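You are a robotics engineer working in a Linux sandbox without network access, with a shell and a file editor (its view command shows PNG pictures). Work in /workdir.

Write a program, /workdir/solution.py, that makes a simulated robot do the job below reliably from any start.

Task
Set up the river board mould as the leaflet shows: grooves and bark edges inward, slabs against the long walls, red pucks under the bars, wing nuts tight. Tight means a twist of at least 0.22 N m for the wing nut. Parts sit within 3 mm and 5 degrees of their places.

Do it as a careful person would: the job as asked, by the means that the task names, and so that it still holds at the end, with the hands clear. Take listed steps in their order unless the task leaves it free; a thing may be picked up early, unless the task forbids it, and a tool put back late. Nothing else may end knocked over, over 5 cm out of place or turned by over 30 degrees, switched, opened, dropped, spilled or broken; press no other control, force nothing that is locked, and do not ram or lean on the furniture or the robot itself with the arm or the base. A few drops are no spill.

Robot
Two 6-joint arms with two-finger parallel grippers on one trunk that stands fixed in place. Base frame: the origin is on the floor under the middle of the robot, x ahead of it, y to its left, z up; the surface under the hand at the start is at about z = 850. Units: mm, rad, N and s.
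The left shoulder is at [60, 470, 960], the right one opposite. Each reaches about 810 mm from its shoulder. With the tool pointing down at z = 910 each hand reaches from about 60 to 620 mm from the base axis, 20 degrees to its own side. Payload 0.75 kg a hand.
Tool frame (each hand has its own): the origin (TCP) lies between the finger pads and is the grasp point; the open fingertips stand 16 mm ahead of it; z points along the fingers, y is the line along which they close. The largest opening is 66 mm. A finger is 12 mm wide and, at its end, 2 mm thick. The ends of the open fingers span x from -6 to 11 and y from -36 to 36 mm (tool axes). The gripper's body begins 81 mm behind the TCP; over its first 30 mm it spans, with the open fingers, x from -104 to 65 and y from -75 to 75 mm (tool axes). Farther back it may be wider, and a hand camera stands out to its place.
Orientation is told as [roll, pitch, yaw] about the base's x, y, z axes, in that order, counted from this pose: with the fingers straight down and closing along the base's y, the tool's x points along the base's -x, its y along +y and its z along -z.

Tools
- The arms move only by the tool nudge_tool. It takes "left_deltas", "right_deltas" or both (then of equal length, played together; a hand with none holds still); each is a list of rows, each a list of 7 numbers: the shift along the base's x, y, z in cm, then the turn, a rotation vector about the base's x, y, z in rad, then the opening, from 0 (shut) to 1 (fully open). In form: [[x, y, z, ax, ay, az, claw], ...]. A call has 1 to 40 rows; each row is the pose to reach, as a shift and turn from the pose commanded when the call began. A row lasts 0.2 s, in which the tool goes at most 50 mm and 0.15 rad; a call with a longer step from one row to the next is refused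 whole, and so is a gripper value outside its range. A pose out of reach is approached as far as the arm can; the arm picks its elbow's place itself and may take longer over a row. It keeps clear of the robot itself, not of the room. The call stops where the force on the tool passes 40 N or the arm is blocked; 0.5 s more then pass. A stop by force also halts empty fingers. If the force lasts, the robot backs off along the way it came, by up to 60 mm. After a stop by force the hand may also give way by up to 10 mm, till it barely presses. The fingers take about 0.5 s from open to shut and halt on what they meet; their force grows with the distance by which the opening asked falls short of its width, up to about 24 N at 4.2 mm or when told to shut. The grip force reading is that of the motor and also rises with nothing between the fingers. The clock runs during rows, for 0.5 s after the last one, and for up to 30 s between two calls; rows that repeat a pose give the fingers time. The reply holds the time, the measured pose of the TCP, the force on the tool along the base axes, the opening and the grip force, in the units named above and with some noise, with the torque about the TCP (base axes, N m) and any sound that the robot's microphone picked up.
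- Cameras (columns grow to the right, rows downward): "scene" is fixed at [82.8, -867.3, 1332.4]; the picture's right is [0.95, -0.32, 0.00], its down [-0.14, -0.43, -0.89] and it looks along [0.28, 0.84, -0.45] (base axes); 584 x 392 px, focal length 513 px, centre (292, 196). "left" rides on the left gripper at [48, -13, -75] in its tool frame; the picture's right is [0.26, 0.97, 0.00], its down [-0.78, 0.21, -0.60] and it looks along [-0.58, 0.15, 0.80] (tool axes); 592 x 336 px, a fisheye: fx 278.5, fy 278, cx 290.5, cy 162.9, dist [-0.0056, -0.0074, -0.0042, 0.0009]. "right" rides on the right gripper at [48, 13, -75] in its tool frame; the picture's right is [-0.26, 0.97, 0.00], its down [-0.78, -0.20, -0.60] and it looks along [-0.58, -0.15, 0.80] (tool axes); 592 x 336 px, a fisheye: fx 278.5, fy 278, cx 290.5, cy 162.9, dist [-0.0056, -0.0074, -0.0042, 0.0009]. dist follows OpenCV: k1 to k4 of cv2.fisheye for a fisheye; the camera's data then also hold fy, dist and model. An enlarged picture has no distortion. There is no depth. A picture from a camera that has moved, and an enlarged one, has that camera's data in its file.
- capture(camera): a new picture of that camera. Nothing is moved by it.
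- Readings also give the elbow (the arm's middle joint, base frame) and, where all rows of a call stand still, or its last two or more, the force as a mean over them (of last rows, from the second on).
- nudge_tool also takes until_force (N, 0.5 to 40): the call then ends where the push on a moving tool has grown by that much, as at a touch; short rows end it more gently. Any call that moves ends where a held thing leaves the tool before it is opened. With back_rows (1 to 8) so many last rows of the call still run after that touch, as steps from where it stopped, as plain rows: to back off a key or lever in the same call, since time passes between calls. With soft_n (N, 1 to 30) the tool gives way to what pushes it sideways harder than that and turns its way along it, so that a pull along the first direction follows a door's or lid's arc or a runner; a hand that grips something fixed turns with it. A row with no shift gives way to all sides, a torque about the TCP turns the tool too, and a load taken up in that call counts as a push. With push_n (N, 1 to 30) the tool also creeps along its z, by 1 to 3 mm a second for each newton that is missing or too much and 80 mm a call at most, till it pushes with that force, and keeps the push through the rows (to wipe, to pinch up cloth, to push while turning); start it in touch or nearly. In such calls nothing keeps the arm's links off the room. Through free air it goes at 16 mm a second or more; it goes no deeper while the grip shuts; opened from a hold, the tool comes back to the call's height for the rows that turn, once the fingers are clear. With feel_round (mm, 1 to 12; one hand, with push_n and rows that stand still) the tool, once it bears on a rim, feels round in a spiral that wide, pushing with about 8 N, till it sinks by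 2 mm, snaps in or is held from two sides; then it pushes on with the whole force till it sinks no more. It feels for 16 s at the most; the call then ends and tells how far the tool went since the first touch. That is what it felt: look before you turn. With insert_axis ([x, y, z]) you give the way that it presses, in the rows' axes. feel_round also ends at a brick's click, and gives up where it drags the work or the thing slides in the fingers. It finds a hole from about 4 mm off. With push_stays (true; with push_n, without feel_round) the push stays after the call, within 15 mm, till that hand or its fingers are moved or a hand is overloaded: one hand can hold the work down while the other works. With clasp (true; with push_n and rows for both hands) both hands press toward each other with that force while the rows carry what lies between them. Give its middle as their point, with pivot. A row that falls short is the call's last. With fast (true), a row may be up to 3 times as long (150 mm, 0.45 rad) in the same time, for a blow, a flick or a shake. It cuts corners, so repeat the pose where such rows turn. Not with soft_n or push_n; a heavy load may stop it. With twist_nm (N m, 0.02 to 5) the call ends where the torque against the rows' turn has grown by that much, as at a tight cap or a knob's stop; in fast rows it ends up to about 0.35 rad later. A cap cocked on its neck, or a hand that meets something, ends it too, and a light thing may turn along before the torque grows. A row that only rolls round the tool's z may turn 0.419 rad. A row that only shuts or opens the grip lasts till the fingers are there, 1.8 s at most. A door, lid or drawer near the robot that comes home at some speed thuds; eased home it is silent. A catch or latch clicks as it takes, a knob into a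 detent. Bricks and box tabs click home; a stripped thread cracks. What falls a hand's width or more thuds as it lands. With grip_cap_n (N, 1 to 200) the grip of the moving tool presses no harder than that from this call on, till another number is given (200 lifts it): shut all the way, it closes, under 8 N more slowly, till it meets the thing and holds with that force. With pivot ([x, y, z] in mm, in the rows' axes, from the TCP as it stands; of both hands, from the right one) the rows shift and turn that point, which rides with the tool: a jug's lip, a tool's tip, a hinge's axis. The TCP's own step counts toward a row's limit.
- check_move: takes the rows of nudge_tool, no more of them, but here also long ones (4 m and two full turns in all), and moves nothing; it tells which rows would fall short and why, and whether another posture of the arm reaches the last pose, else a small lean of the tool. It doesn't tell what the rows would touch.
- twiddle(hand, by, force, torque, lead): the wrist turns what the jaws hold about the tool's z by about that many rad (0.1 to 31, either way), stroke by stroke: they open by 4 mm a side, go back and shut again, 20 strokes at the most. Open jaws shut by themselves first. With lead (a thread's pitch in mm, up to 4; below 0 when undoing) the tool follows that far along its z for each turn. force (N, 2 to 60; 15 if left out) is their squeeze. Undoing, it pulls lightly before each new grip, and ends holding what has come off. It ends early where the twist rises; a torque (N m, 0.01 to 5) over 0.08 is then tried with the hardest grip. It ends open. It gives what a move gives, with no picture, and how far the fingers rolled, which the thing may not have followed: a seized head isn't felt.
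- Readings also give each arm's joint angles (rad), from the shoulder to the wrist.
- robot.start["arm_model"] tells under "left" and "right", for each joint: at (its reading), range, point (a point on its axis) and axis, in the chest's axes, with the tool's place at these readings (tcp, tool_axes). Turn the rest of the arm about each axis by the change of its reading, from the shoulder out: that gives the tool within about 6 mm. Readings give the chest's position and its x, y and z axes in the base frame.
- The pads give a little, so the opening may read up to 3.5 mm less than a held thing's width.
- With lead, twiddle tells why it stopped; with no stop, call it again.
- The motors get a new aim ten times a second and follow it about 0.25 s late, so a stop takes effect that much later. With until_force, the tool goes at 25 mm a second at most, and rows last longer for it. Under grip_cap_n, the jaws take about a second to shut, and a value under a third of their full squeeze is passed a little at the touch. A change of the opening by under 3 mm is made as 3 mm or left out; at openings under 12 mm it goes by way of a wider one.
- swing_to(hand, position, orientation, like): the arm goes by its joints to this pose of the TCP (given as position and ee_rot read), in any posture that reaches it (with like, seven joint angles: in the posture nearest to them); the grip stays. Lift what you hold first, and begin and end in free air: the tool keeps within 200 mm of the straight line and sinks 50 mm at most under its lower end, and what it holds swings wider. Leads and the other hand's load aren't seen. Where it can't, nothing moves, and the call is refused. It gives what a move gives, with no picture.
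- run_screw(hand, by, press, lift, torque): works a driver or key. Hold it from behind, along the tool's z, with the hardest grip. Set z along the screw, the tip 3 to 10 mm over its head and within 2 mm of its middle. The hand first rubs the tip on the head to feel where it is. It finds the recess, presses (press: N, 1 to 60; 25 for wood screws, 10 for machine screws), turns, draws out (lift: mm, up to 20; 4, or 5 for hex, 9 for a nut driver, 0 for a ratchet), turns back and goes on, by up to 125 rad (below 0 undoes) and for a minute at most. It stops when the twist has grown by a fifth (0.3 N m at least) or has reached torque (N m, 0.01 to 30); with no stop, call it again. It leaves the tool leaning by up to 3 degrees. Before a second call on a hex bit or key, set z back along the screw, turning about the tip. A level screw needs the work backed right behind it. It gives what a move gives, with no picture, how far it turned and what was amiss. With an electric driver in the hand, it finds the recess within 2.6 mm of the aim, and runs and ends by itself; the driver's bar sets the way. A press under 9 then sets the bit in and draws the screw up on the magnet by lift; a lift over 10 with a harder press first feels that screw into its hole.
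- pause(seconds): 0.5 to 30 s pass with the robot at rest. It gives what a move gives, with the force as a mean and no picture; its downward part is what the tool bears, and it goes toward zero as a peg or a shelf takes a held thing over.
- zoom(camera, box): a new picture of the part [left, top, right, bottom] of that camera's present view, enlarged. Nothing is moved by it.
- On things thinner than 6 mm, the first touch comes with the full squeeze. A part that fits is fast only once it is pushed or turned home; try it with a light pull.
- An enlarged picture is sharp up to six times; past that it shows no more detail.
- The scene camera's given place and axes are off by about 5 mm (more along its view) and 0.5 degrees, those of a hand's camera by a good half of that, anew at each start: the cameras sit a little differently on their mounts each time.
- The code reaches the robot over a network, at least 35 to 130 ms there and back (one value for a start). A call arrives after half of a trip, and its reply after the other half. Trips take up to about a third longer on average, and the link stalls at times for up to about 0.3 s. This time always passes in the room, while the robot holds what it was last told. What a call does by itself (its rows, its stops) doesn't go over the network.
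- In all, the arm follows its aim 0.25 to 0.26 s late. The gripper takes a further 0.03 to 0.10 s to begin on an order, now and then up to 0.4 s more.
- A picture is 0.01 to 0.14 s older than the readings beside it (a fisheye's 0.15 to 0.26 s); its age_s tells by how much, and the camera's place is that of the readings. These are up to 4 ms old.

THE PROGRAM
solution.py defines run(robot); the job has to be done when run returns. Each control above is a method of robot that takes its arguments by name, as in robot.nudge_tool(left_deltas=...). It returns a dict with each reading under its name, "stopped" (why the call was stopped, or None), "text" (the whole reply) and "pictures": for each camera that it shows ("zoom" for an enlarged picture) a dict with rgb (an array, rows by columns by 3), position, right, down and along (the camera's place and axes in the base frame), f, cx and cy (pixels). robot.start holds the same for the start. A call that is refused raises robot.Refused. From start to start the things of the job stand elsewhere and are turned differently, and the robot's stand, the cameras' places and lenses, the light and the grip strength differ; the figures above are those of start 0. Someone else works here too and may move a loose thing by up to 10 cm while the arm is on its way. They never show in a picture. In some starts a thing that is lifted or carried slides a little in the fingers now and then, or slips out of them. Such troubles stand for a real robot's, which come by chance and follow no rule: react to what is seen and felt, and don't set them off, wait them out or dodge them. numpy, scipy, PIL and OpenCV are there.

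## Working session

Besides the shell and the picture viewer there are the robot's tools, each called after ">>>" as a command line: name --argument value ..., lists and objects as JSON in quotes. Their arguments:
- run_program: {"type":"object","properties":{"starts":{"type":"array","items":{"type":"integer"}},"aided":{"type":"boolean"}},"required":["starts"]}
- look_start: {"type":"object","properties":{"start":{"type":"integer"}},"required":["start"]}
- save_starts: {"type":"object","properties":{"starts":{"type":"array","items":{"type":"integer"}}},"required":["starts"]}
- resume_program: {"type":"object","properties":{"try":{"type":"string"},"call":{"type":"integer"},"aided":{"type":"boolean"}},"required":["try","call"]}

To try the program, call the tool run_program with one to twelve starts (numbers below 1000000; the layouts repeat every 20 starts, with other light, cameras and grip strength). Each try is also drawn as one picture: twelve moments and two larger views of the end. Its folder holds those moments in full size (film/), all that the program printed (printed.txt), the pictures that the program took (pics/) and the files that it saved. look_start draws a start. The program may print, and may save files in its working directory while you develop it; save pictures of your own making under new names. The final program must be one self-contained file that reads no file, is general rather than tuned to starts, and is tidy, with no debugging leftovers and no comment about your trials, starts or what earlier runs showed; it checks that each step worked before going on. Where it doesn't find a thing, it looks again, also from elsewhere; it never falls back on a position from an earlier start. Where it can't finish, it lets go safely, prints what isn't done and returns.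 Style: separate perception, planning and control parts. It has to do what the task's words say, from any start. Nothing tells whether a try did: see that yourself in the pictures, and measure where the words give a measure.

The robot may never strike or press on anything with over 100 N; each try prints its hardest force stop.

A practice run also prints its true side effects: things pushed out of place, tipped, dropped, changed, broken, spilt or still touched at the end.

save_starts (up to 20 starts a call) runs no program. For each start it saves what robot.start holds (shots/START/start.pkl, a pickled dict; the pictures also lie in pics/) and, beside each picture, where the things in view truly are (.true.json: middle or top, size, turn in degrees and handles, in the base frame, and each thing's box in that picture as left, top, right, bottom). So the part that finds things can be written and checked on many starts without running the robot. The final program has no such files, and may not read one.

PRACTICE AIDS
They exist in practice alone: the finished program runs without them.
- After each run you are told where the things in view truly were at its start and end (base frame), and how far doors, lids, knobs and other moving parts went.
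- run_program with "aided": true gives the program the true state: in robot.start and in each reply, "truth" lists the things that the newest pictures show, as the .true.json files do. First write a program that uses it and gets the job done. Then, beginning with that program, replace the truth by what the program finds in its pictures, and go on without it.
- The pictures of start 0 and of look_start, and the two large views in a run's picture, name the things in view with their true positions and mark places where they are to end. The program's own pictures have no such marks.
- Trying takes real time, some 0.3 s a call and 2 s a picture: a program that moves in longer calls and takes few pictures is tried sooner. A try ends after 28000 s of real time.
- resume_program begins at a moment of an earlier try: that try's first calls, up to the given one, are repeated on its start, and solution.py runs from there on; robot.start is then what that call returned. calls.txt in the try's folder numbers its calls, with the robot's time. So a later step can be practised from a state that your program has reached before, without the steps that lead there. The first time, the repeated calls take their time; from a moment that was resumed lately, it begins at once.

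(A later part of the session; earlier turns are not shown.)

```bash
cd /workdir; cat src/h_space.py src/g_search.py
```

```text
from g_search import *
# ======================================================================================
# Planning 1: free space, reach, routes and places to look from
# ======================================================================================

BOARD_TOP, TABLE_TOP = -PLATE_HEIGHT, -PLATE_HEIGHT - BOARD_THICKNESS
FURNITURE = solid_shape(box_corners(*BOARD, (TABLE_TOP, BOARD_TOP)))
KEEP_OUT = solid_shape(np.vstack([box_corners((-200, 300), (256, 520), (TABLE_TOP,)), box_corners((-200, 300), (405, 520), (300,))]),
                       box_corners((610, 800), (-150, 400), (TABLE_TOP, 150)), box_corners((-950, -770), (-150, 400), (TABLE_TOP, 150)))


class Relief:
    """The height of the table and all that stands on it, on a grid."""

    CELL, LOW, SIZE = 1.5, np.array([90.0, -850.0]), (480, 1200)

    def __init__(self, board, bodies):
        self.heights = np.full(self.SIZE, board[2, 3] + TABLE_TOP, np.float32)
        self.grown, self.board_top = {0: self.heights}, board[2, 3] + BOARD_TOP
        for shape, T in [(FURNITURE, board), (KEEP_OUT, board), *((body.shape, body.T) for body in bodies)]:
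            for solid in shape.solids:
                self._draw(solid, T)

    def _cells(self, points):
        return np.array([np.clip((points[..., i] - self.LOW[i]) / self.CELL + 0.5, 0, self.SIZE[i] - 1).astype(np.int32) for i in (0, 1)])

    def _draw(self, solid, T):
        corners = apply(T, solid.corners)
        low, high = self._cells(corners.min(0)), self._cells(corners.max(0)) + 1
        xs, ys = ((np.arange(a, b) * self.CELL + start).astype(np.float32) for a, b, start in zip(low, high, self.LOW))
        xs, normals = xs[:, None], solid.normals @ T[:3, :3].T
        inside = functools.reduce(np.logical_and, (a * xs + c < 0.3 - b * ys for a, b, c in ConvexHull(corners[:, :2]).equations.tolist()))
        tops = ((d - a * xs - b * ys) / c for a, b, c, d in np.c_[normals, solid.offsets + normals @ T[:3, 3]].tolist() if c > 0.2)
        window = self.heights[low[0]:high[0], low[1]:high[1]]
        np.maximum(window, functools.reduce(np.minimum, tops), out=window, where=inside)

    def at(self, points, margin=0):
        """The greatest height within margin of each point."""
        if margin not in self.grown:
            size = 2 * round(margin / self.CELL) + 1
            self.grown[margin] = cv2.dilate(self.heights, cv2.getStructuringElement(cv2.MORPH_ELLIPSE, (size, size)))
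        return self.grown[margin][tuple(self._cells(points))]

    def rise(self, points, margin):
        """How far each cloud of points has to rise to be over all that lies within margin of it."""
        return (self.at(points, margin) - points[..., 2]).max(-1)


@functools.lru_cache(maxsize=None)
def gripper_clouds(opening):
    """Points on the fingers, and on the rest of the gripper."""
    solids = [*gripper_shape(opening).solids, Solid(CAMERA_BODY)]
    fingers = np.vstack([solid.surface_points(6.0) for solid in solids[0:3:2]])
    rest = np.vstack([solid.surface_points(14.0) for solid in [solids[1], *solids[3:]]])
    return thinned(fingers, 2.0), thinned(rest[rest[:, 2] > -170], 7.0)


def blade_cloud(opening):
    """Points on the fingers without their sloping flanks, which can wedge a loose thing aside."""
    x, y, z = gripper_clouds(opening)[0].T
    return np.c_[x, np.sign(y) * np.clip(opening / 2 + 2, np.abs(y) - 8, np.abs(y)), z]


def tool_cloud(hand, opening=None):
    """Points on the gripper and on what it holds, in the tool's frame."""
    held = [apply(hand.part.grip, hand.part.shape.cloud)] if hand.part else []
    return np.vstack([*gripper_clouds(round(max(hand.opening if opening is None else opening, 0))), *held])


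def strain(chain, angles, leeway=0):
    """A cost of postures that grows towards the arm's limits, and is infinite at them."""
    room = np.minimum(angles - chain.limits[0], chain.limits[1] - angles)
    cost = (np.maximum(1 - room / [0.3, 0.3, 0.45, 0.3, 0.3, 0.4], 0) ** 2 * [1, 1, 3, 1, 1, 1]).sum(-1)
    return np.where((room > [0.03, 0.03, 0.08 - 0.23 * leeway, 0.03, 0.03, 0.1]).all(-1), cost, np.inf)


def raised_angles(hand, angles, heights):
    """Joint angles that hold the tool so much higher, and nearer to the shoulder where it is out of reach."""
    chain = hand.chain
    T = lifted(chain.forward(angles), heights)
    wrist = chain.wrist(T)
    reach = np.maximum(np.linalg.norm(chain.wrist(chain.forward(angles)), axis=-1), sum(chain.lengths[1:3]) - 10)
    share = np.sqrt(np.maximum(reach ** 2 - wrist[..., 2] ** 2, 1)) / np.linalg.norm(wrist[..., :2], axis=-1)
    raised = chain.inverse(shifted(T, wrist * [1, 1, 0] * (np.minimum(share, 1)[..., None] - 1)))
    return np.clip(angles + wrap(raised - angles), *chain.limits)


def arched(heights):
    """The lowest arch that lies over a row of heights."""
    stations = np.arange(len(heights))
    points = np.vstack([np.c_[stations, heights], [[0, -1], [stations[-1], -1]]])
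    corners = np.sort(ConvexHull(points).vertices)[:-2]
    return np.interp(stations, corners, heights[corners])


def route(hand, relief, goal, cloud, gap=22, margin=18):
    """A path of joint angles to the goal that arches over everything on the way, and over a part
    that may have been moved there."""
    direct = np.linspace(hand.angles, goal, int(np.abs(goal - hand.angles) @ [35, 35, 25, 12, 12, 9]) + 3)
    heights = np.zeros(len(direct))
    for _ in range(3):
        points = apply(hand.tool_at(raised_angles(hand, direct, heights)), cloud)
        rise = np.maximum(relief.rise(points, margin), relief.board_top + LONG_WALL[2] - 8 - points[..., 2].min(-1))
        heights = arched(np.clip(heights + rise + gap, heights, 250))
    return [*raised_angles(hand, direct, heights), goal]


def viewpoints(hand, target, distance, yaw=None):
    """Joint angles from which the camera sees the target clear of the fingers, the best first.
    Steep views are preferred, and the tool's yaw is to be near the given one."""
    radial = heading(target - hand.chain.shoulder)
    turns, leans = np.meshgrid(np.arange(-165, 166, 15) * DEG, np.arange(-20, 61, 5) * DEG)
    turns, leans = turns.ravel(), leans.ravel()
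    R = rot_z(radial) @ axis_turns(1, -leans) @ axis_turns(2, turns) @ TOOL_DOWN
    sight = R @ hand.mount[:3, :3] @ unit([0, -0.3, 1])
    angles = hand.chain.inverse(pose(target - sight * distance - R @ hand.mount[:3, 3], R))
    wanted = radial + wrap(-hand.angles[5]) if yaw is None else yaw
    cost = 4 * np.arccos(-sight[:, 2]) ** 2 + strain(hand.chain, angles) \
        + np.abs(wrap(radial + turns - wanted)) * (0.3 if yaw is None else 3)
    return [angles[i] for i in np.argsort(cost) if np.isfinite(cost[i])]


def lookout(hand, tool, targets):
    """A pose of the loaded tool near the given one, from which its camera sees past the load to the targets."""
    view = View(hand.lens, Frame(np.eye(4)))
    points = (targets[:, None] + box_corners((-7, 0, 7), (-7, 0, 7), (0, -8))).reshape(-1, 3)
    reach = np.linspace(-1, 1, 7) * (60 if hand.part.shape.radius > 50 else 30)
    shifts = box_corners(reach, reach, (0, 25))
    costs = np.linalg.norm(shifts, axis=1) / 120 + strain(hand.chain, hand.angles_for(shifted(tool, shifts))) / 4
    for i, T in enumerate(shifted(tool, shifts)):
        view.camera.T, view.screens = T @ hand.mount, [hand.gripper(T), Body('load', hand.part.shape, T @ hand.part.grip, 2)]
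        seen = (view.shows(points, 8) & ~view.hidden(points)).reshape(len(targets), -1).mean(1)
        costs[i] -= seen.max() + seen.mean()
    return shifted(tool, shifts[costs.argmin()]) if np.isfinite(costs.min()) else tool
from f_scene import *
# ======================================================================================
# Perception 3: finding parts without knowing where they lie
# ======================================================================================


def board_colour(shots):
    """The middling colour of the wood that fills most of the pictures."""
    pixels = np.vstack([shot.image[::6, ::6].reshape(-1, 3) for shot in shots])
    wooden = (warmth(pixels) > 0.14) & (redness(pixels) < 0.15) & (pixels[:, 0] > 90)
    return np.median(pixels[wooden], 0) if wooden.sum() > 50 else np.array([185.0, 155, 110])


def colour_match(look, rgb, wood):
    """How well colours suit a material, from 0 to 1, in light that gives the board the colour wood."""
    warm, red, bright = warmth(rgb) - warmth(wood), redness(rgb) - redness(wood), rgb.mean(-1) / wood.mean()
    grey = ramp(-warm, 0.06, 0.13)
    return {DARK: grey * ramp(-bright, -0.8, -0.6),
            WHITE: grey * ramp(bright, 0.6, 0.9),
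            METAL: grey * ramp(bright, 0.2, 0.35),
            MIRROR: np.maximum(grey, ramp(-bright, -0.75, -0.55) * ramp(-red, -0.1, -0.05)) * ramp(bright, 0.12, 0.25),
            RED: ramp(red, 0.18, 0.3),
            WALNUT: ramp(-bright, -0.8, -0.65) * ramp(red, 0.01, 0.06) * ramp(-red, -0.3, -0.2),
            ASH: ramp(bright, 0.7, 0.9) * (1 - grey)}[look]


class Overhead:
    """Shots redrawn as seen from straight above at one height: their edges and how well their colour suits a look."""

    DIRECTIONS = 12

    def __init__(self, shots, z, region, margin, cell, look, covers=()):
        self.low, self.cell, self.z = region[:, :2].min(0) - margin, cell, z
        xs, ys = np.meshgrid(*(np.arange(a, b, cell) for a, b in zip(self.low, region.max(0)[:2] + margin)))
        outline = cv2.convexHull(np.rint((region[:, :2] - self.low) / cell).astype(np.int32))
        self.within = cv2.fillConvexPoly(np.zeros(xs.shape, np.float32), outline, 1)
        points = np.dstack([xs, ys, np.full(xs.shape, z)])
        self.seen, sums = np.zeros(xs.shape), np.zeros((*xs.shape, 3))
        for shot in shots:
            seen = shot.shows(points)
            if not seen.any():
                continue
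            sparse = points[::3, ::3]
            hidden = shot.hidden(sparse.reshape(-1, 3), covers).reshape(sparse.shape[:2]).astype(np.uint8)
            seen &= cv2.dilate(hidden, np.ones((3, 3))).repeat(3, 0).repeat(3, 1)[:len(xs), :xs.shape[1]] == 0
            rgb = shot.colours(shot.project(points)[0])
            dx, dy = (cv2.Sobel(np.sqrt(rgb + 10), -1, *order, scale=1 / 4) for order in ((1, 0), (0, 1)))
            energy = (dx * dx + dy * dy).sum(-1) + 0.6
            weight = seen * ((shot.eye[2] - z) / np.linalg.norm(points - shot.eye, axis=-1)) ** 6
            sums += weight[..., None] * np.dstack([(dx * dx - dy * dy).sum(-1) / energy, 2 * (dx * dy).sum(-1) / energy,
                                                   colour_match(look, rgb, board_colour([shot]))])
            self.seen += weight
        means = (sums / (self.seen[..., None] + 0.01)).astype(np.float32)
        unseen = (0.01 / (self.seen + 0.01)).astype(np.float32)
        doubled = 2 * np.pi * np.arange(self.DIRECTIONS) / self.DIRECTIONS
        self.edges = [np.maximum(means[..., 0] * np.cos(a) + means[..., 1] * np.sin(a), 0).astype(np.float32) + 0.25 * unseen
                      for a in doubled]
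        self.colour = means[..., 2] + 0.4 * unseen

    def soften(self, tolerance):
        """Let edges count that lie up to tolerance beside their place."""
        size = 2 * round(tolerance / self.cell) + 1
        self.edges = [cv2.blur(cv2.dilate(layer, np.ones((size, size))), (size, size)) for layer in self.edges]
        return self

    def spots(self, most, apart):
        """Places of the right colour with edges in all directions."""
        def blurred(layer):
            return cv2.GaussianBlur(layer.astype(np.float32) * (self.seen > 0.02), (0, 0), 7 / self.cell)

        score = np.min([blurred(layer) for layer in self.edges], 0) * (0.1 + blurred(self.colour)) * self.within
        found = []
        for _ in range(most):
            y, x = np.unravel_index(score.argmax(), score.shape)
            found.append(np.array([*(self.low + np.array([x, y]) * self.cell), self.z]))
            cv2.circle(score, (int(x), int(y)), round(apart / self.cell), 0, -1)
        return found

    def sweep(self, templates, most, apart):
        """The best places of templates. Each is a pose at x = y = 0, the points and normals of its
        outline, and points inside. Returns scores and poses, with the best first."""
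        pad = int(max(np.abs(t[1]).max() for t in templates) / self.cell) + 2
        *edges, colour = (np.pad(layer, pad) for layer in (*self.edges, self.colour))
        rows, columns = self.colour.shape

        def mean(layers, points):
            total = np.zeros((rows, columns), np.float32)
            for layer, (x, y) in zip(layers, np.rint(points / self.cell).astype(int) + pad):
                total += layer[y:y + rows, x:x + columns]
            return total / len(points)

        best, which = np.zeros((rows, columns), np.float32), np.zeros((rows, columns), int)
        for index, (_, outline, normals, inside) in enumerate(templates):
            bins = np.rint(np.arctan2(normals[:, 1], normals[:, 0]) / np.pi * self.DIRECTIONS).astype(int)
            score = mean([edges[b % self.DIRECTIONS] for b in bins], outline) * mean(itertools.repeat(colour), inside)
            which[score > best] = index
            best = np.maximum(best, score)
        best *= self.within
        found = []
        for _ in range(most):
            y, x = np.unravel_index(best.argmax(), best.shape)
            found.append((float(best[y, x]), shifted(templates[which[y, x]][0], [*(self.low + np.array([x, y]) * self.cell), 0])))
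            cv2.circle(best, (int(x), int(y)), round(apart / self.cell), 0, -1)
        return found


def spread_out(points, count):
    """Indices of some points that lie far from each other."""
    chosen, distance = [0], np.linalg.norm(points - points[0], axis=1)
    while len(chosen) < min(count, len(points)):
        chosen.append(int(distance.argmax()))
        distance = np.minimum(distance, np.linalg.norm(points - points[chosen[-1]], axis=1))
    return chosen


def top_templates(shape, rest, yaws):
    """Templates of the top face of a shape that rests at the pose rest."""
    height = np.sort(apply(rest, shape.samples[:, :3])[:, 2])[-len(shape.samples) // 4]
    seen = shape.seen_from(apply(inv(rest), [0, 0, 1e5]))
    points, normals = apply(rest, seen[:, :3]), seen[:, 6:9] @ rest[:3, :3].T
    top = np.abs(points[:, 2] - height) < 1
    points, normals = points[top], normals[top]
    some = spread_out(np.c_[points[:, :2] / np.ptp(points[:, :2], axis=0) ** 0.5, normals[:, :2]], 56)
    low, high = points.min(0), points.max(0)
    grid = np.array([[x, y, height - 1] for x in np.linspace(low[0], high[0], 12)[1:-1]
                     for y in np.linspace(low[1], high[1], 12)[1:-1]])
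    grid = grid[np.min([solid.distance(apply(inv(rest), grid)) for solid in shape.solids], 0) < -0.5]
    grid = grid[spread_out(grid, 20)]
    turns = [pose(R=rot_z(yaw)) for yaw in yaws]
    return height, [(turn @ rest, *(apply(turn, p)[:, :2] for p in (points[some], normals[some], grid))) for turn in turns]


def best_shots(shots, point, count):
    """The shots that see a point from nearest and steepest."""
    seeing = [s for s in shots if s.shows(point, 25) and not s.hidden(point[None])[0]]
    return sorted(seeing, key=lambda s: norm(s.eye - point) ** 3 / s.focal / (s.eye[2] - point[2]) ** 2)[:count]


def evenly_supported(fit, body):
    """The share of a body's edges that the pictures bear out, with a say for the short ones too."""
    hits, directions = [], []
    for edges in fit.edges:
        mine = edges.owner == edges.bodies.index(body)
        hits.append(np.minimum(edges.matched(edges.linearised([])[0], 1.5)[1][mine] / 0.5, 1))
        directions.append(np.abs(edges.tangents[mine]) @ (np.ptp(body.shape.corners, axis=0) > 100))
    if sum(map(len, hits)) < 12:
        return 0.0
    hits, lengthwise = np.concatenate(hits), np.concatenate(directions) > 0.7
    return float(min(np.mean([hits[group].mean() for group in (lengthwise, ~lengthwise) if group.any()]), hits.mean() + 0.1))


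def tried(kind, T, shots, others, tilt):
    """A guess of a part's pose, settled on the shots that see it best, and how well they bear it out."""
    body = Body(kind.name, kind.shape, T)
    centre = apply(T, kind.shape.centre)
    covariance = lever(centre, body.at) @ spread([2.5, 2.5, 0.7 + min(tilt, 4) / 2], [tilt, tilt, 150 / kind.shape.radius + 1]) \
        @ lever(centre, body.at).T
    fit = Fit(best_shots(shots, centre, 4), [body], [body], covariance, others, 3.5 if kind is NUT else 5.0).hunt(300).settle()
    if tilt < 1:
        body.T = pose([*body.at[:2], T[2, 3]], rot_z(heading(body.T[:3, 0])))
    return evenly_supported(fit, body), body


def flat_guesses(kind, shots, region, levels, covers, most):
    """Poses in which a part with a flat top may lie on one of the levels, with a rough score."""
    cell = 2.5 if kind.shape.radius > 50 else 1.5
    count = int(kind.period * kind.shape.radius / (1.8 * cell)) + 1
    found = []
    for R, z in itertools.product(kind.rests, levels):
        height, templates = top_templates(kind.shape, kind.resting(R, z), np.arange(count) * kind.period / count)
        found += Overhead(shots, height, region, kind.shape.radius * 0.6, cell, kind.look, covers).soften(cell).sweep(templates, most, 15)
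    return sorted(found, key=lambda item: -item[0])[:most + len(levels)]


def sighted_template(shape, rest, eye, z):
    """The template of a shape at the pose rest, as the eye sees it against the level z."""
    def cast(points):
        return (eye + (points - eye) * (z - eye[2]) / (points[:, 2:] - eye[2]))[:, :2]

    local_eye = apply(inv(rest), eye)
    seen = shape.seen_from(local_eye, rest[2, :3])[::2]
    seen = seen[~np.any([solid.hides(local_eye, seen[:, :3], -0.4) for solid in shape.solids], 0)]
    points, ahead, inside = (cast(apply(rest, seen[:, :3] + step)) for step in (0, seen[:, 3:6], -1.5 * unit(seen[:, 6:9])))
    return rest, points, unit((ahead - points)[:, ::-1] * [1, -1]), inside[::3]


def nut_guesses(kind, shots, region, levels, covers, most):
    """Poses in which a wing nut may stand or lie: grey spots with edges in all directions are tried,
    most of them on the first level."""
    found = []
    for z, count in zip(levels, [most + 8] + [most] * len(levels)):
        overhead = Overhead(shots, z + 10, region, 20, 1.5, kind.look, covers)
        spots = [spot for spot in overhead.spots(count + 8, 22)
                 if all(solid.distance(apply(inv(body.T), spot)) > 2 for body in covers for solid in body.shape.solids)]
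        for spot in spots[:count]:
            for shot in best_shots(shots, spot, 1):
                eye = shot.eye - [*spot[:2], 0]
                near = Overhead([shot], spot[2], circle(24, 8, spot[:2]), 25, 1.0, kind.look).soften(1.0)
                for R in kind.rests:
                    yaws = np.arange(0, np.pi if R is UPRIGHT else 2 * np.pi, 10 * DEG)
                    found += near.sweep([sighted_template(kind.shape, kind.resting(rot_z(yaw) @ R, z), eye, spot[2])
                                         for yaw in yaws], 2, 14)
    found.sort(key=lambda item: -item[0])
    return [(score, T) for i, (score, T) in enumerate(found)
            if all(norm(step_between(T, other)[:3]) > 4 for _, other in found[:i])][:2 * most + 4]


def seek(kind, shots, region, levels, others, count, least=0.5):
    """Up to count parts of a kind that the shots show within a region, apart from the other bodies."""
    guesses = (nut_guesses if kind is NUT else flat_guesses)(kind, shots, region, levels, others if kind is NUT else [], count + 3)
    results = []
    for score, T in guesses:
        if all(clearance(Body(kind.name, kind.shape, T), other, 0) > -6 for other in others):
            tilt = 4 if kind is END or T[2, 2] < 0.5 else 0.5
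            results.append((score, *tried(kind, T, shots, others, tilt)))
    found = []
    for score, support, body in sorted(results, key=lambda result: -result[1] * result[0] ** 0.5):
        ok = len(found) < count and support > least and all(clearance(body, other, 0) > -3 for other in [*others, *found]) \
            and all(norm((body.at - other.at)[:2]) > 12 for other in [*others, *found] if other.shape is kind.shape)
        trace('   seek', kind.name, '*' if ok else ' ', round(score, 2), round(support, 2), apply(body.T, kind.shape.centre).round(0), round(heading(body.T[:3, 0]) / DEG), round(np.arccos(min(body.T[2, 2], 1)) / DEG))
        if ok:
            found.append(body)
    return found


def find_plate(shots, z=TABLE_Z + BOARD_THICKNESS + PLATE_HEIGHT):
    """The mould's frame, roughly, with its y pointing away from the robot."""
    height, templates = top_templates(BASE_PLATE.shape, pose((0, 0, z)), np.arange(-180, 0, 4) * DEG)
    return Overhead(shots, height, rectangle(400, 440) + [420, 0], 170, 5, DARK).soften(8).sweep(templates, 1, 60)[0]


def learn(scene, shot, parts=None, fingers=False, wide=True, least=0.45):
    """Update the scene from a shot, if the fit is borne out. Returns the fit, or None."""
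    fit = scene.fit(shot, parts, fingers, wide)
    support, count = fit.support()
    trace('   learn', shot.hand.name, round(support, 2), count, (fit.strayed()[:6] * [1, 1, 1, 57, 57, 57]).round(1))
    if support < least or count < 25:
        return None
    scene.accept(fit)
    return fit


def resting_spread(part):
    """How far off a part that was just found may be: most are known to lie flat on the board."""
    centre = apply(part.T, part.shape.centre)
    loose = part.kind is END or part.T[2, 2] < 0.9999
    covariance = spread([4, 4, 3 if loose else 0.15], [4 if loose else 0.05] * 2 + [200 / part.shape.radius])
    return lever(centre, part.at) @ covariance @ lever(centre, part.at).T
```

```bash
cd /workdir; cat src/i_plan.py
```

```text
from h_space import *
# ======================================================================================
# Planning 2: where each part belongs, and the grasps and stopovers that take it there
# ======================================================================================

FLIPPED, ON_END = rot(EX * np.pi), rot(EY * np.pi / 2)
SLAB_Y = STUD_Y - LONG_WALL[1] / 2 - SLAB_BACK
SLAB_GAP, SLAB_PLAY = 23.0, 1.5
BAR_TOP = LONG_WALL[2] + BAR[2]
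NUT_START = STUD_TOP - 9.0
SHOULDER_TORQUE = 11.95


def alike(kind, T, period=None):
    """The poses in which a part looks the same as at T."""
    turns = [rot_z(yaw) for yaw in np.arange(0, 2 * np.pi - 0.01, period or kind.period or 15 * DEG)]
    if kind in (END, CLAMP):
        turns += [R @ FLIPPED for R in turns]
    return T[..., None, :, :] @ np.array([turned(np.eye(4), R, kind.shape.centre * EZ) for R in turns])


class Place:
    """Where a part belongs in the mould's frame. It is set down at the offset from there, straight
    down from the height entry."""

    def __init__(self, kind, position, yaw, entry, offset=(0, 0, 0)):
        self.kind, self.T, self.entry, self.offset = kind, pose(position, rot_z(yaw)), entry, np.array(offset, float)
        self.retouches = 0

    def poses(self, mould):
        """All poses that the part may be set down in."""
        return alike(self.kind, mould @ shifted(self.T, self.offset), 15 * DEG if self.kind is NUT else None)


def leaflet():
    """The places to fill, step by step."""
    sides, corners = (-1, 1), list(itertools.product((-1, 1), (1, -1)))
    return [[Place(LONG, (0, y * STUD_Y, 0), np.pi * (y > 0), STUD_TOP) for y in sides],
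            [Place(END, (x * (GROOVE[0] + GROOVE[1]) / 2, 0, 0), np.pi / 2, LONG_WALL[2]) for x in sides],
            [Place(kind, (0, y * SLAB_Y, 0), np.pi * (y > 0), END_WALL[2], (0, -y * SLAB_GAP, 0))
             for kind, y in ((WALNUT_SLAB, -1), (ASH_SLAB, 1))],
            [Place(PUCK, (x * STUD_X, y * PUCK_Y, SLAB_HEIGHT), 0, 10) for x, y in corners],
            [Place(CLAMP, (x * STUD_X, 0, LONG_WALL[2]), np.pi / 2, STUD_TOP - LONG_WALL[2]) for x in sides],
            [Place(WASHER, (x * STUD_X, y * STUD_Y, BAR_TOP), 0, STUD_TOP - BAR_TOP) for x, y in corners],
            [Place(NUT, (x * STUD_X, y * STUD_Y, BAR_TOP + WASHER_HEIGHT), 0, STUD_TOP - NUT_START,
                   (0, 0, NUT_START - BAR_TOP - WASHER_HEIGHT)) for x, y in corners]]


def misplacement(mould, part, place):
    """The step from a place to a part's pose, in the mould's axes. Turns that don't show are left out,
    and a slab that lies between the end walls is no farther along than they let it."""
    poses = alike(part.kind, place.T)
    steps = np.array([step_between(T, inv(mould) @ part.T) for T in poses])
    step = steps[np.linalg.norm(steps[:, 3:], axis=1).argmin()]
    if part.kind in SLABS and abs(step[0]) < 6 and abs(step[2]) < 3:
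        step[0] = np.clip(step[0], -SLAB_PLAY, SLAB_PLAY)
    return step * [1, 1, 1, 1, 1, part.shape.radius > 50]


def pinches(kind):
    """The ways to pinch a part: the point between the pads, the line along which they close, the
    width there, and how far the fingertips reach past the point."""
    if kind is LONG:
        return [((x, 0, 28), EY, LONG_WALL[1], 8) for x in range(-60, 61, 15)]
    if kind is END:
        return [((x, 0, 20), axis, width, 4) for x in (-55, -25, 0, 25, 55) for axis, width in ((EY, END_WALL[1]), (EZ, END_WALL[2]))]
    if kind in SLABS:
        widths = ASH_WIDTHS if kind is ASH_SLAB else WALNUT_WIDTHS
        xs = np.linspace(-SLAB_LENGTH / 2, SLAB_LENGTH / 2, len(widths))
        return [((xs[i], widths[i] / 2 - SLAB_BACK, 17), EY, widths[i], 5) for i in range(5, len(widths) - 5)
                if abs(widths[i + 1] - widths[i - 1]) < 3]
    if kind is CLAMP:
        return [((x, 0, 8), EY, BAR[1], 4) for x in range(0, 46, 15)]
    if kind is NUT:
        return [((0, 0, 6.5), EY, 2 * HUB_RADIUS, 3.5), ((0, 0, 16), EX, 2 * WING[2][0], 4)]
    if kind is PUCK:
        return [((0, 0, PUCK_HEIGHT / 2), EY, 2 * PUCK_RADIUS, 3.5)]
    return [((0, 0, WASHER_HEIGHT / 2), EY, 2 * WASHER_RADIUS, sink) for sink in (3.5, 6.5)]


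@functools.lru_cache(maxsize=None)
class Grasps:
    """The tool's poses in a part's frame, with the point and width pinched and a cost for a less sure grip."""

    def __init__(self, kind):
        rows = []
        leans = range(-180, 180, 15) if kind is END else range(-60, 61, 5) if kind is NUT else range(-40, 41, 5)
        for (point, closing, width, sink), side, lean in itertools.product(pinches(kind), (1, -1) if kind.period == 2 * np.pi or kind is CLAMP else (1,), leans):
            z = rot(closing * lean * DEG) @ (-EY if closing[2] else -EZ)
            R = np.c_[np.cross(side * closing, z), side * closing, z]
            T = pose(point - R @ (TIP - [0.3, 0, sink]), R)
            body = apply(T, gripper_clouds(round(width))[1])
            if min(solid.distance(body).min() for solid in kind.shape.solids) > 4:
                twist = 2 * (kind.mass * point[0] / 16) ** 2 + (point[0] / 100) ** 2
                rows.append((T, point, width, twist + 3 * (kind is NUT and width > 20) + 0.6 * (kind is WASHER and sink < 5)))
        self.poses, self.points, self.widths, self.costs = map(np.array, zip(*rows))


def lean_cost(tool_z, tool_x, leeway=0):
    """Steep tools and steep views from the camera are preferred."""
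    lean, sight = (np.arccos(np.clip(-v[..., 2], -1, 1)) for v in (tool_z, 0.9 * tool_z - 0.436 * tool_x))
    return np.where(lean < (62 + 8 * leeway) * DEG, 2 * lean ** 2 + sight ** 2, np.inf)


def fitting(relief, kind, tools, openings, wedging, leeway):
    """How well open grippers fit in among the things: a cost, and how far each has to rise to clear the support."""
    costs, lifts = np.zeros(len(tools)), np.zeros(len(tools))
    openings = np.minimum(np.rint(openings), FULL_OPENING)
    for opening in np.unique(openings):
        some = openings == opening
        fingers, body = (apply(tools[some], cloud) for cloud in gripper_clouds(opening))
        lift = np.maximum(relief.rise(fingers, 1.5) + (0 if kind is WASHER else 2), 0)
        tight = 0.5 * (relief.rise(fingers, 3) > lift + 1) + 0.4 * (relief.rise(fingers, 6) > lift + 1) \
            + 1.0 * (relief.rise(body, 12) + 12 > lift)
        if wedging:
            wedged = np.maximum(relief.rise(apply(tools[some], blade_cloud(opening)), 1.5) + 2, 3)
            tight, lift = tight + 3 * (lift >= 6), np.where(lift < 6, lift, wedged)
        fits = (lift < (9 if kind is WASHER else 6) + 6 * leeway) & (relief.rise(body, 6 - 3 * leeway) + 5 - 5 * leeway < lift)
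        costs[some] = np.where(fits, tight + 0.05 * lift, np.inf)
        lifts[some] = lift
    return costs, lifts


def tool_costs(hand, relief, kind, tools, entry, openings, wedging=False, leeway=0):
    """What it costs a hand to come straight down from the height entry to each of the poses, and the rises.
    With leeway, the margins are used up that a plan keeps for a part that slides in the fingers."""
    costs, lifts = lean_cost(tools[:, :3, 2], tools[:, :3, 0], leeway), np.zeros(len(tools))
    costs[np.linalg.norm(hand.chain.wrist(tools), axis=1) > sum(hand.chain.lengths[1:3]) + 15] = np.inf
    some = np.isfinite(costs)
    if some.any():
        costs[some] += np.maximum(*(strain(hand.chain, hand.angles_for(lifted(tools[some], height)), leeway) for height in (0, entry)))
        some = np.isfinite(costs)
        tight, lifts[some] = fitting(relief, kind, tools[some], openings[some], wedging, leeway)
        costs[some] += tight
    return costs, lifts


class Options:
    """What each hand's grasps cost on a part, with the tool's poses and openings. Of the part's
    poses, the skews about its length and the gaps beside it, the best one counts."""

    def __init__(self, hands, relief, kind, poses, entry, gaps, skews=(0,), picking=False):
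        grasps, tried = Grasps(kind), []
        count = len(grasps.costs)
        for skew, (rank, gap) in itertools.product(skews, enumerate(gaps)):
            tools = (poses[:, None] @ turned(grasps.poses, rot(EX * skew), grasps.points.mean(0))).reshape(-1, 4, 4)
            openings = np.tile(np.minimum(grasps.widths + 2 * gap + 45 * abs(skew), FULL_OPENING), len(poses))
            extra = np.where(np.abs(poses[:, 2, :3] @ grasps.poses[:, :3, 1].T) < 0.15, grasps.costs, np.inf).ravel() \
                + 15 * skew ** 2 + 1.5 * bool(skew) + 0.6 * rank
            tried.append((tools, openings, extra, np.full(len(extra), bool(skew))))
        tools, openings, extra, skewed = map(np.concatenate, zip(*tried))
        some, rows = np.isfinite(extra), []
        for hand in hands:
            costs, lifts = extra.copy(), np.zeros(len(extra))
            more, lifts[some] = tool_costs(hand, relief, kind, tools[some], entry, openings[some], picking and kind.shape.radius > 50)
            costs[some] += more + (picking and kind is WASHER) * 8 * (lifts[some] > 0) * (1 - tools[some, 2, 2] ** 2)
            best = costs.reshape(-1, count).argmin(0) * count + np.arange(count)
            rows.append((costs[best], lifted(tools[best], lifts[best]), openings[best], poses[best // count % len(poses)], skewed[best]))
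        self.costs, self.tools, self.openings, self.poses, self.skewed = map(np.concatenate, zip(*rows))


def least_costs(hands, kind, poses):
    """Lower bounds of the costs of all grasps, for each of many sets of poses."""
    grasps = Grasps(kind)
    xs, ys, zs = (np.einsum('paij,gj->pagi', poses[..., :3, :3], grasps.poses[:, :3, i]).astype(np.float32) for i in range(3))
    costs, bounds = np.where(np.abs(ys[..., 2]) < 0.15, grasps.costs + lean_cost(zs, xs), np.inf), []
    for hand in hands:
        wrists = apply(poses, apply(grasps.poses, [0, 0, -hand.chain.lengths[5]])) - hand.chain.shoulder
        spare = sum(hand.chain.lengths[1:3]) - np.linalg.norm(wrists, axis=-1)
        bounds.append((costs + np.where(spare > 3, 2 * np.maximum(1 - spare / 35, 0) ** 2, np.inf)).min(1))
    return np.hstack(bounds)


def stopovers(scene, part):
    """Poses in which a part can be put down for a while, on the board or on what is already in place."""
    kind, mould = part.kind, scene.plate.T
    relief = Relief(scene.board, [p for p in scene.parts if p is not part])
    support = Relief(scene.board, [p for p in scene.parts if p.place or p is scene.plate])
    rests = [UPRIGHT] + [ON_END] * bool(kind is END and abs(part.T[2, 1]) > 0.7)
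    spots = box_corners((-330, -230, -110, -40, 0, 40, 110, 230, 280, 330), (-85, -47, 0, 47), (0,))
    grid = box_corners(np.linspace(-1, 1, 41 if kind.shape.radius > 50 else 9), np.linspace(-1, 1, 9), (0,))
    frames = (mould @ pose(spots[:, None], axis_turns(2, np.arange(0, kind.period + 0.01 - 15 * DEG * bool(kind.period), 15 * DEG)))).reshape(-1, 4, 4)
    corners = (grid[:, None, :2] * box_corners((-1, 1), (-1, 1), (0,))[:, :2]).min(-1) > (0.45 if kind.shape.radius > 50 else 0.9)
    found = []
    for R in rests:
        footprints = apply(frames, grid * (np.ptp(kind.shape.corners @ R.T, axis=0) / 2 + (5 if R is UPRIGHT else 18)))
        borne = support.at(footprints) > relief.at(footprints, 6).max(1)[:, None] - 0.9
        steady = (borne[..., None] & corners).any(1).all(1)
        found += [lifted(frame @ kind.resting(R, 0), np.median(support.at(points)[bears]) - frame[2, 3])
                  for frame, points, bears in zip(frames[steady], footprints[steady], borne[steady])]
    return np.array(found).reshape(-1, 4, 4)


class Move:
    """One hand picks a part up and puts it down in a place, or else at a stopover."""

    def __init__(self, part, hands, start, choice, place, stopover, cost):
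        grasps = Grasps(part.kind)
        h, g = divmod(choice, len(grasps.costs))
        self.part, self.hand, self.place, self.stopover, self.cost = part, hands[h], place, stopover, cost
        self.opening, self.width = start.openings[choice], grasps.widths[g]
        self.grasp = inv(part.T) @ start.tools[choice]
        labels = inv(part.T) @ start.poses[choice]
        self.point, self.closing = apply(labels, grasps.points[g]), labels[:3, :3] @ grasps.poses[g, :3, 1]


class Planner:
    """Finds the first move of the cheapest way, by at most two stopovers, from a part's pose to one of the places."""

    STOPOVER = 5.0

    def __init__(self, scene, kind, places, askew):
        self.scene, self.mould, self.kind, self.hands, self.places = scene, scene.plate.T, kind, scene.hands, places
        self.skews = np.arange(-askew, askew + 1, 8) * DEG
        self.parts = [p for p in scene.parts if p.kind is kind and not p.place]
        relief = Relief(scene.board, [p for p in scene.parts if p not in self.parts])
        self.ends = np.array([self._end_costs(relief, place) for place in places])

    def _end_costs(self, relief, place):
        costs = Options(self.hands, relief, self.kind, place.poses(self.mould), place.entry + 8, (3,)).costs
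        if self.kind is NUT:
            grasps = Grasps(NUT)
            costs += np.tile(np.where(grasps.widths < 20, 8 * np.arccos(-grasps.poses[:, 2, 2]) ** 2, np.inf), len(self.hands))
        return costs

    def _start(self, relief, part):
        options = Options(self.hands, relief, self.kind, alike(self.kind, part.T), 25, (7, 4, 3), self.skews, picking=True)
        options.costs += np.random.default_rng(part.setbacks).random(len(options.costs)) * max(part.setbacks - 1, 0)
        return options

    def _direct(self, part, start):
        totals = self.ends + np.where(start.skewed, np.inf, start.costs)
        place, choice = np.unravel_index(totals.argmin(), totals.shape)
        return Move(part, self.hands, start, choice, self.places[place], None, totals.min())

    def _by_stopover(self, part, start, limit):
        """The best move to a stopover, if the whole way costs less than the limit. Stopovers are
        rated by lower bounds, and checked in full only when they are on the best way."""
        relief = Relief(self.scene.board, [p for p in self.scene.parts if p is not part])
        poses = alike(self.kind, stopovers(self.scene, part))
        costs, checked, last = least_costs(self.hands, self.kind, poses), np.zeros(len(poses), bool), self.ends.min(0)
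        while len(poses):
            one = (costs + last).min(1) + self.STOPOVER
            onward = costs + one[:, None]
            two = (costs + onward.min(0)).min(1) + self.STOPOVER
            totals = (costs + start.costs).min(1) + np.minimum(one, two)
            first = totals.argmin()
            if totals[first] >= limit:
                break
            needed = [first] + [(onward + costs[first]).min(1).argmin()] * bool(two[first] < one[first])
            if checked[needed].all():
                return Move(part, self.hands, start, (costs[first] + start.costs).argmin(), None, poses[first, 0], totals[first])
            for i in needed:
                if not checked[i]:
                    exact = Options(self.hands, relief, self.kind, poses[i], 25, (7,)).costs
                    costs[i], checked[i] = np.maximum(exact - 0.5, costs[i]), True
        return None

    def next_move(self):
        """The move to make next, or None if no part can be brought to a place."""
        relief, starts, best = Relief(self.scene.board, self.scene.parts), {}, None
        for part in sorted(self.parts, key=lambda part: norm(part.at - self.mould[:3, 3])):
            starts[part] = self._start(relief, part)
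            move = self._direct(part, starts[part])
            best = move if best is None or move.cost < best.cost else best
            if best.cost < self.ends.min() + 1.5:
                break
        for part, start in sorted(starts.items(), key=lambda item: item[1].costs.min()):
            if start.costs.min() + self.ends.min() + self.STOPOVER + 2 < best.cost:
                best = self._by_stopover(part, start, best.cost - 1) or best
        return best if best and np.isfinite(best.cost) else None


def plan_move(scene, places):
    """The next move towards the places. Long walls may be taken a little askew, other parts only if need be."""
    kind = places[0].kind
    return next(filter(None, (Planner(scene, kind, places, askew).next_move() for askew in (24 * (kind is LONG), 40))), None)


def plan_slide(hand, relief, most_torque):
    """The shift over the free board that brings the held part near enough for the shoulder to lift it."""
    lengths = np.arange(0, 121, 8.0)
    shifts = lengths[:, None, None] * np.array([level(angle) for angle in np.arange(24) * 15 * DEG])
    tools = shifted(hand.tool, shifts)
    angles = hand.angles_for(tools.reshape(-1, 4, 4)).reshape(*shifts.shape[:2], 6)
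    excess = (hand.own_torques(angles) + hand.load_torques(angles))[..., 1] - most_torque
    if excess[0, 0] < 0:
        return np.zeros(3)
    rises = relief.rise(apply(tools, tool_cloud(hand)), 4.5)
    free = (rises < max(rises[0, 0], 0) + 4) & (strain(hand.chain, angles) <= strain(hand.chain, angles[0, 0]) + 1)
    costs = np.where(np.logical_and.accumulate(free), 500 * np.maximum(excess + 0.2, 0) + lengths[:, None], np.inf)
    return shifts.reshape(-1, 3)[costs.argmin()]


def best_release(hand, relief, poses, entry):
    """Of the poses for the held part, the one that suits the hand best, and its cost."""
    tools = poses @ inv(hand.part.grip)
    costs = tool_costs(hand, relief, hand.part.kind, tools, entry, np.full(len(tools), hand.opening + 5), leeway=1)[0]
    return min(zip(poses, costs), key=lambda option: option[1], default=(None, np.inf))


def steep_poses(hand, point, leans):
    """Poses of the tool with its tip at a point, leaning towards the shoulder and rolled every way."""
    turns, leans = (a.ravel() for a in np.meshgrid(np.arange(-165, 166, 15) * DEG, leans))
    R = rot_z(heading(point - hand.chain.shoulder)) @ axis_turns(1, -leans) @ axis_turns(2, turns) @ TOOL_DOWN
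    return pose(point - R @ TIP, R)


def slab_gaps(mould, slab):
    """How far the two ends of a slab's sawn edge are from its long wall."""
    ends = apply(inv(mould @ slab.place.T) @ slab.T, [(x * SLAB_LENGTH / 2, -SLAB_BACK, 0) for x in (-1, 1)])
    return ends[:, 1] + SLAB_BACK


def plan_push(hands, relief, mould, slab):
    """The hand, its pose in the river and the way to go, to push a slab against its long wall."""
    gaps, widths = slab_gaps(mould, slab), ASH_WIDTHS if slab.kind is ASH_SLAB else WALNUT_WIDTHS
    x = 70 * (gaps[1] - gaps[0]) / max(gaps.sum(), 1.0) + (-4 if slab.kind is ASH_SLAB else -2)
    bark = np.interp(x, np.linspace(-SLAB_LENGTH / 2, SLAB_LENGTH / 2, len(widths)), widths) - SLAB_BACK
    direction, options = -(mould @ slab.place.T)[:3, 1], []
    for hand, away in itertools.product(hands, (9, 13, 17)):
        tools = steep_poses(hand, apply(slab.T, (x, bark + away, SLAB_HEIGHT - 11)), np.arange(0, 41, 5) * DEG)
        costs, lifts = tool_costs(hand, relief, slab.kind, tools, 40, np.zeros(len(tools)))
        costs += strain(hand.chain, hand.angles_for(shifted(tools, direction * (gaps.mean() + away + 5)))) + 0.3 * lifts \
            + 0.5 * np.abs(np.sin(2 * np.arcsin(np.clip(tools[:, :3, 1] @ direction, -1, 1))))
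        options.append((costs.min(), hand, lifted(tools, lifts)[costs.argmin()], away))
    cost, hand, tool, away = min(options, key=lambda option: option[0])
    trace('   push plan', hand.name, cost, away, x, gaps)
    return (hand, tool, direction, np.interp(x, (-SLAB_LENGTH / 2, SLAB_LENGTH / 2), gaps), away) if np.isfinite(cost) else None


# How parts are led in. A row gives the shift along and across the part, the height of its lowest edge's middle over
# the entry, and the degrees by which its leading end and its leading side dip. The first row is the start, the others
# are steps from there. A level step ends at a touch.
STRAIGHT = [(0, 0, 3, 0, 0)]
INTO_GROOVES = [(-2.5, -3, 6, 1.5, 12), (0, 0, -12, 0, 0), (7, 0, 0, 0, 0), (0, 0, -2, -2, 0), (0, 6.5, 0, 0, 0),
                (0, 0, -7, 0.5, -7), (0, -0.5, -5, 0, -5)]
BETWEEN_WALLS = [(-4, 0, 10, 2.5, 0), (0, 0, -13, 0, 0), (9, 0, 0, 0, 0), (0, 0, -9, -2.5, 0), (-0.5, 0, -8, 0, 0)]
SPIRAL = [(r * np.cos(a), r * np.sin(a), 0) for r, a in zip(np.linspace(1.5, 4.5, 25), np.arange(25) * np.pi / 4)]


class Way:
    """How a kind of part goes into its place: the rows that lead it in, how closely it has to start,
    how far from its middle the points lie that have to meet the mould, its play once it is in, and
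    how far over its place it may be let go of."""

    def __init__(self, kind, rows, tolerance, reach, play, fall):
        self.kind, self.start, self.steps, self.fall = kind, np.array(rows[0], float), np.array(rows[1:], float), fall
        self.tolerance, self.play, self.keys = tolerance, play, np.array([[-reach, 0, 0], [reach, 0, 0]], float)

    def pose(self, T, row, ends=1, sides=1):
        """The part's pose at a row, where T is its pose at the entry."""
        along, size = T[:3, 0] * ends, np.ptp(self.kind.shape.corners, axis=0)
        across = np.cross(EZ, along) * sides
        edge = apply(T, self.kind.shape.centre) - EZ * size[2] / 2 + across * size[1] / 2
        x, y, z, pitch, roll = row
        return shifted(turned(T, rot(np.cross(EZ, along * pitch + across * roll) * DEG), edge), along * x + across * y + EZ * z)


WAYS = {way.kind: way for way in (
    Way(LONG, STRAIGHT, 0.9, STUD_X, 0.4, 3.5), Way(END, INTO_GROOVES, 1.4, END_WALL[0] / 2, 0.5, 3.5),
    *(Way(kind, BETWEEN_WALLS, 2.0, SLAB_LENGTH / 2, SLAB_PLAY, 3.5) for kind in SLABS),
    Way(PUCK, STRAIGHT, 0.9, 0, 1.2, 6), Way(CLAMP, STRAIGHT, 1.1, STUD_Y, 0.6, 3.5),
    Way(WASHER, STRAIGHT, 0.7, 0, 0.4, 8), Way(NUT, STRAIGHT, 0.7, 0, 0.3, 6))}
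```

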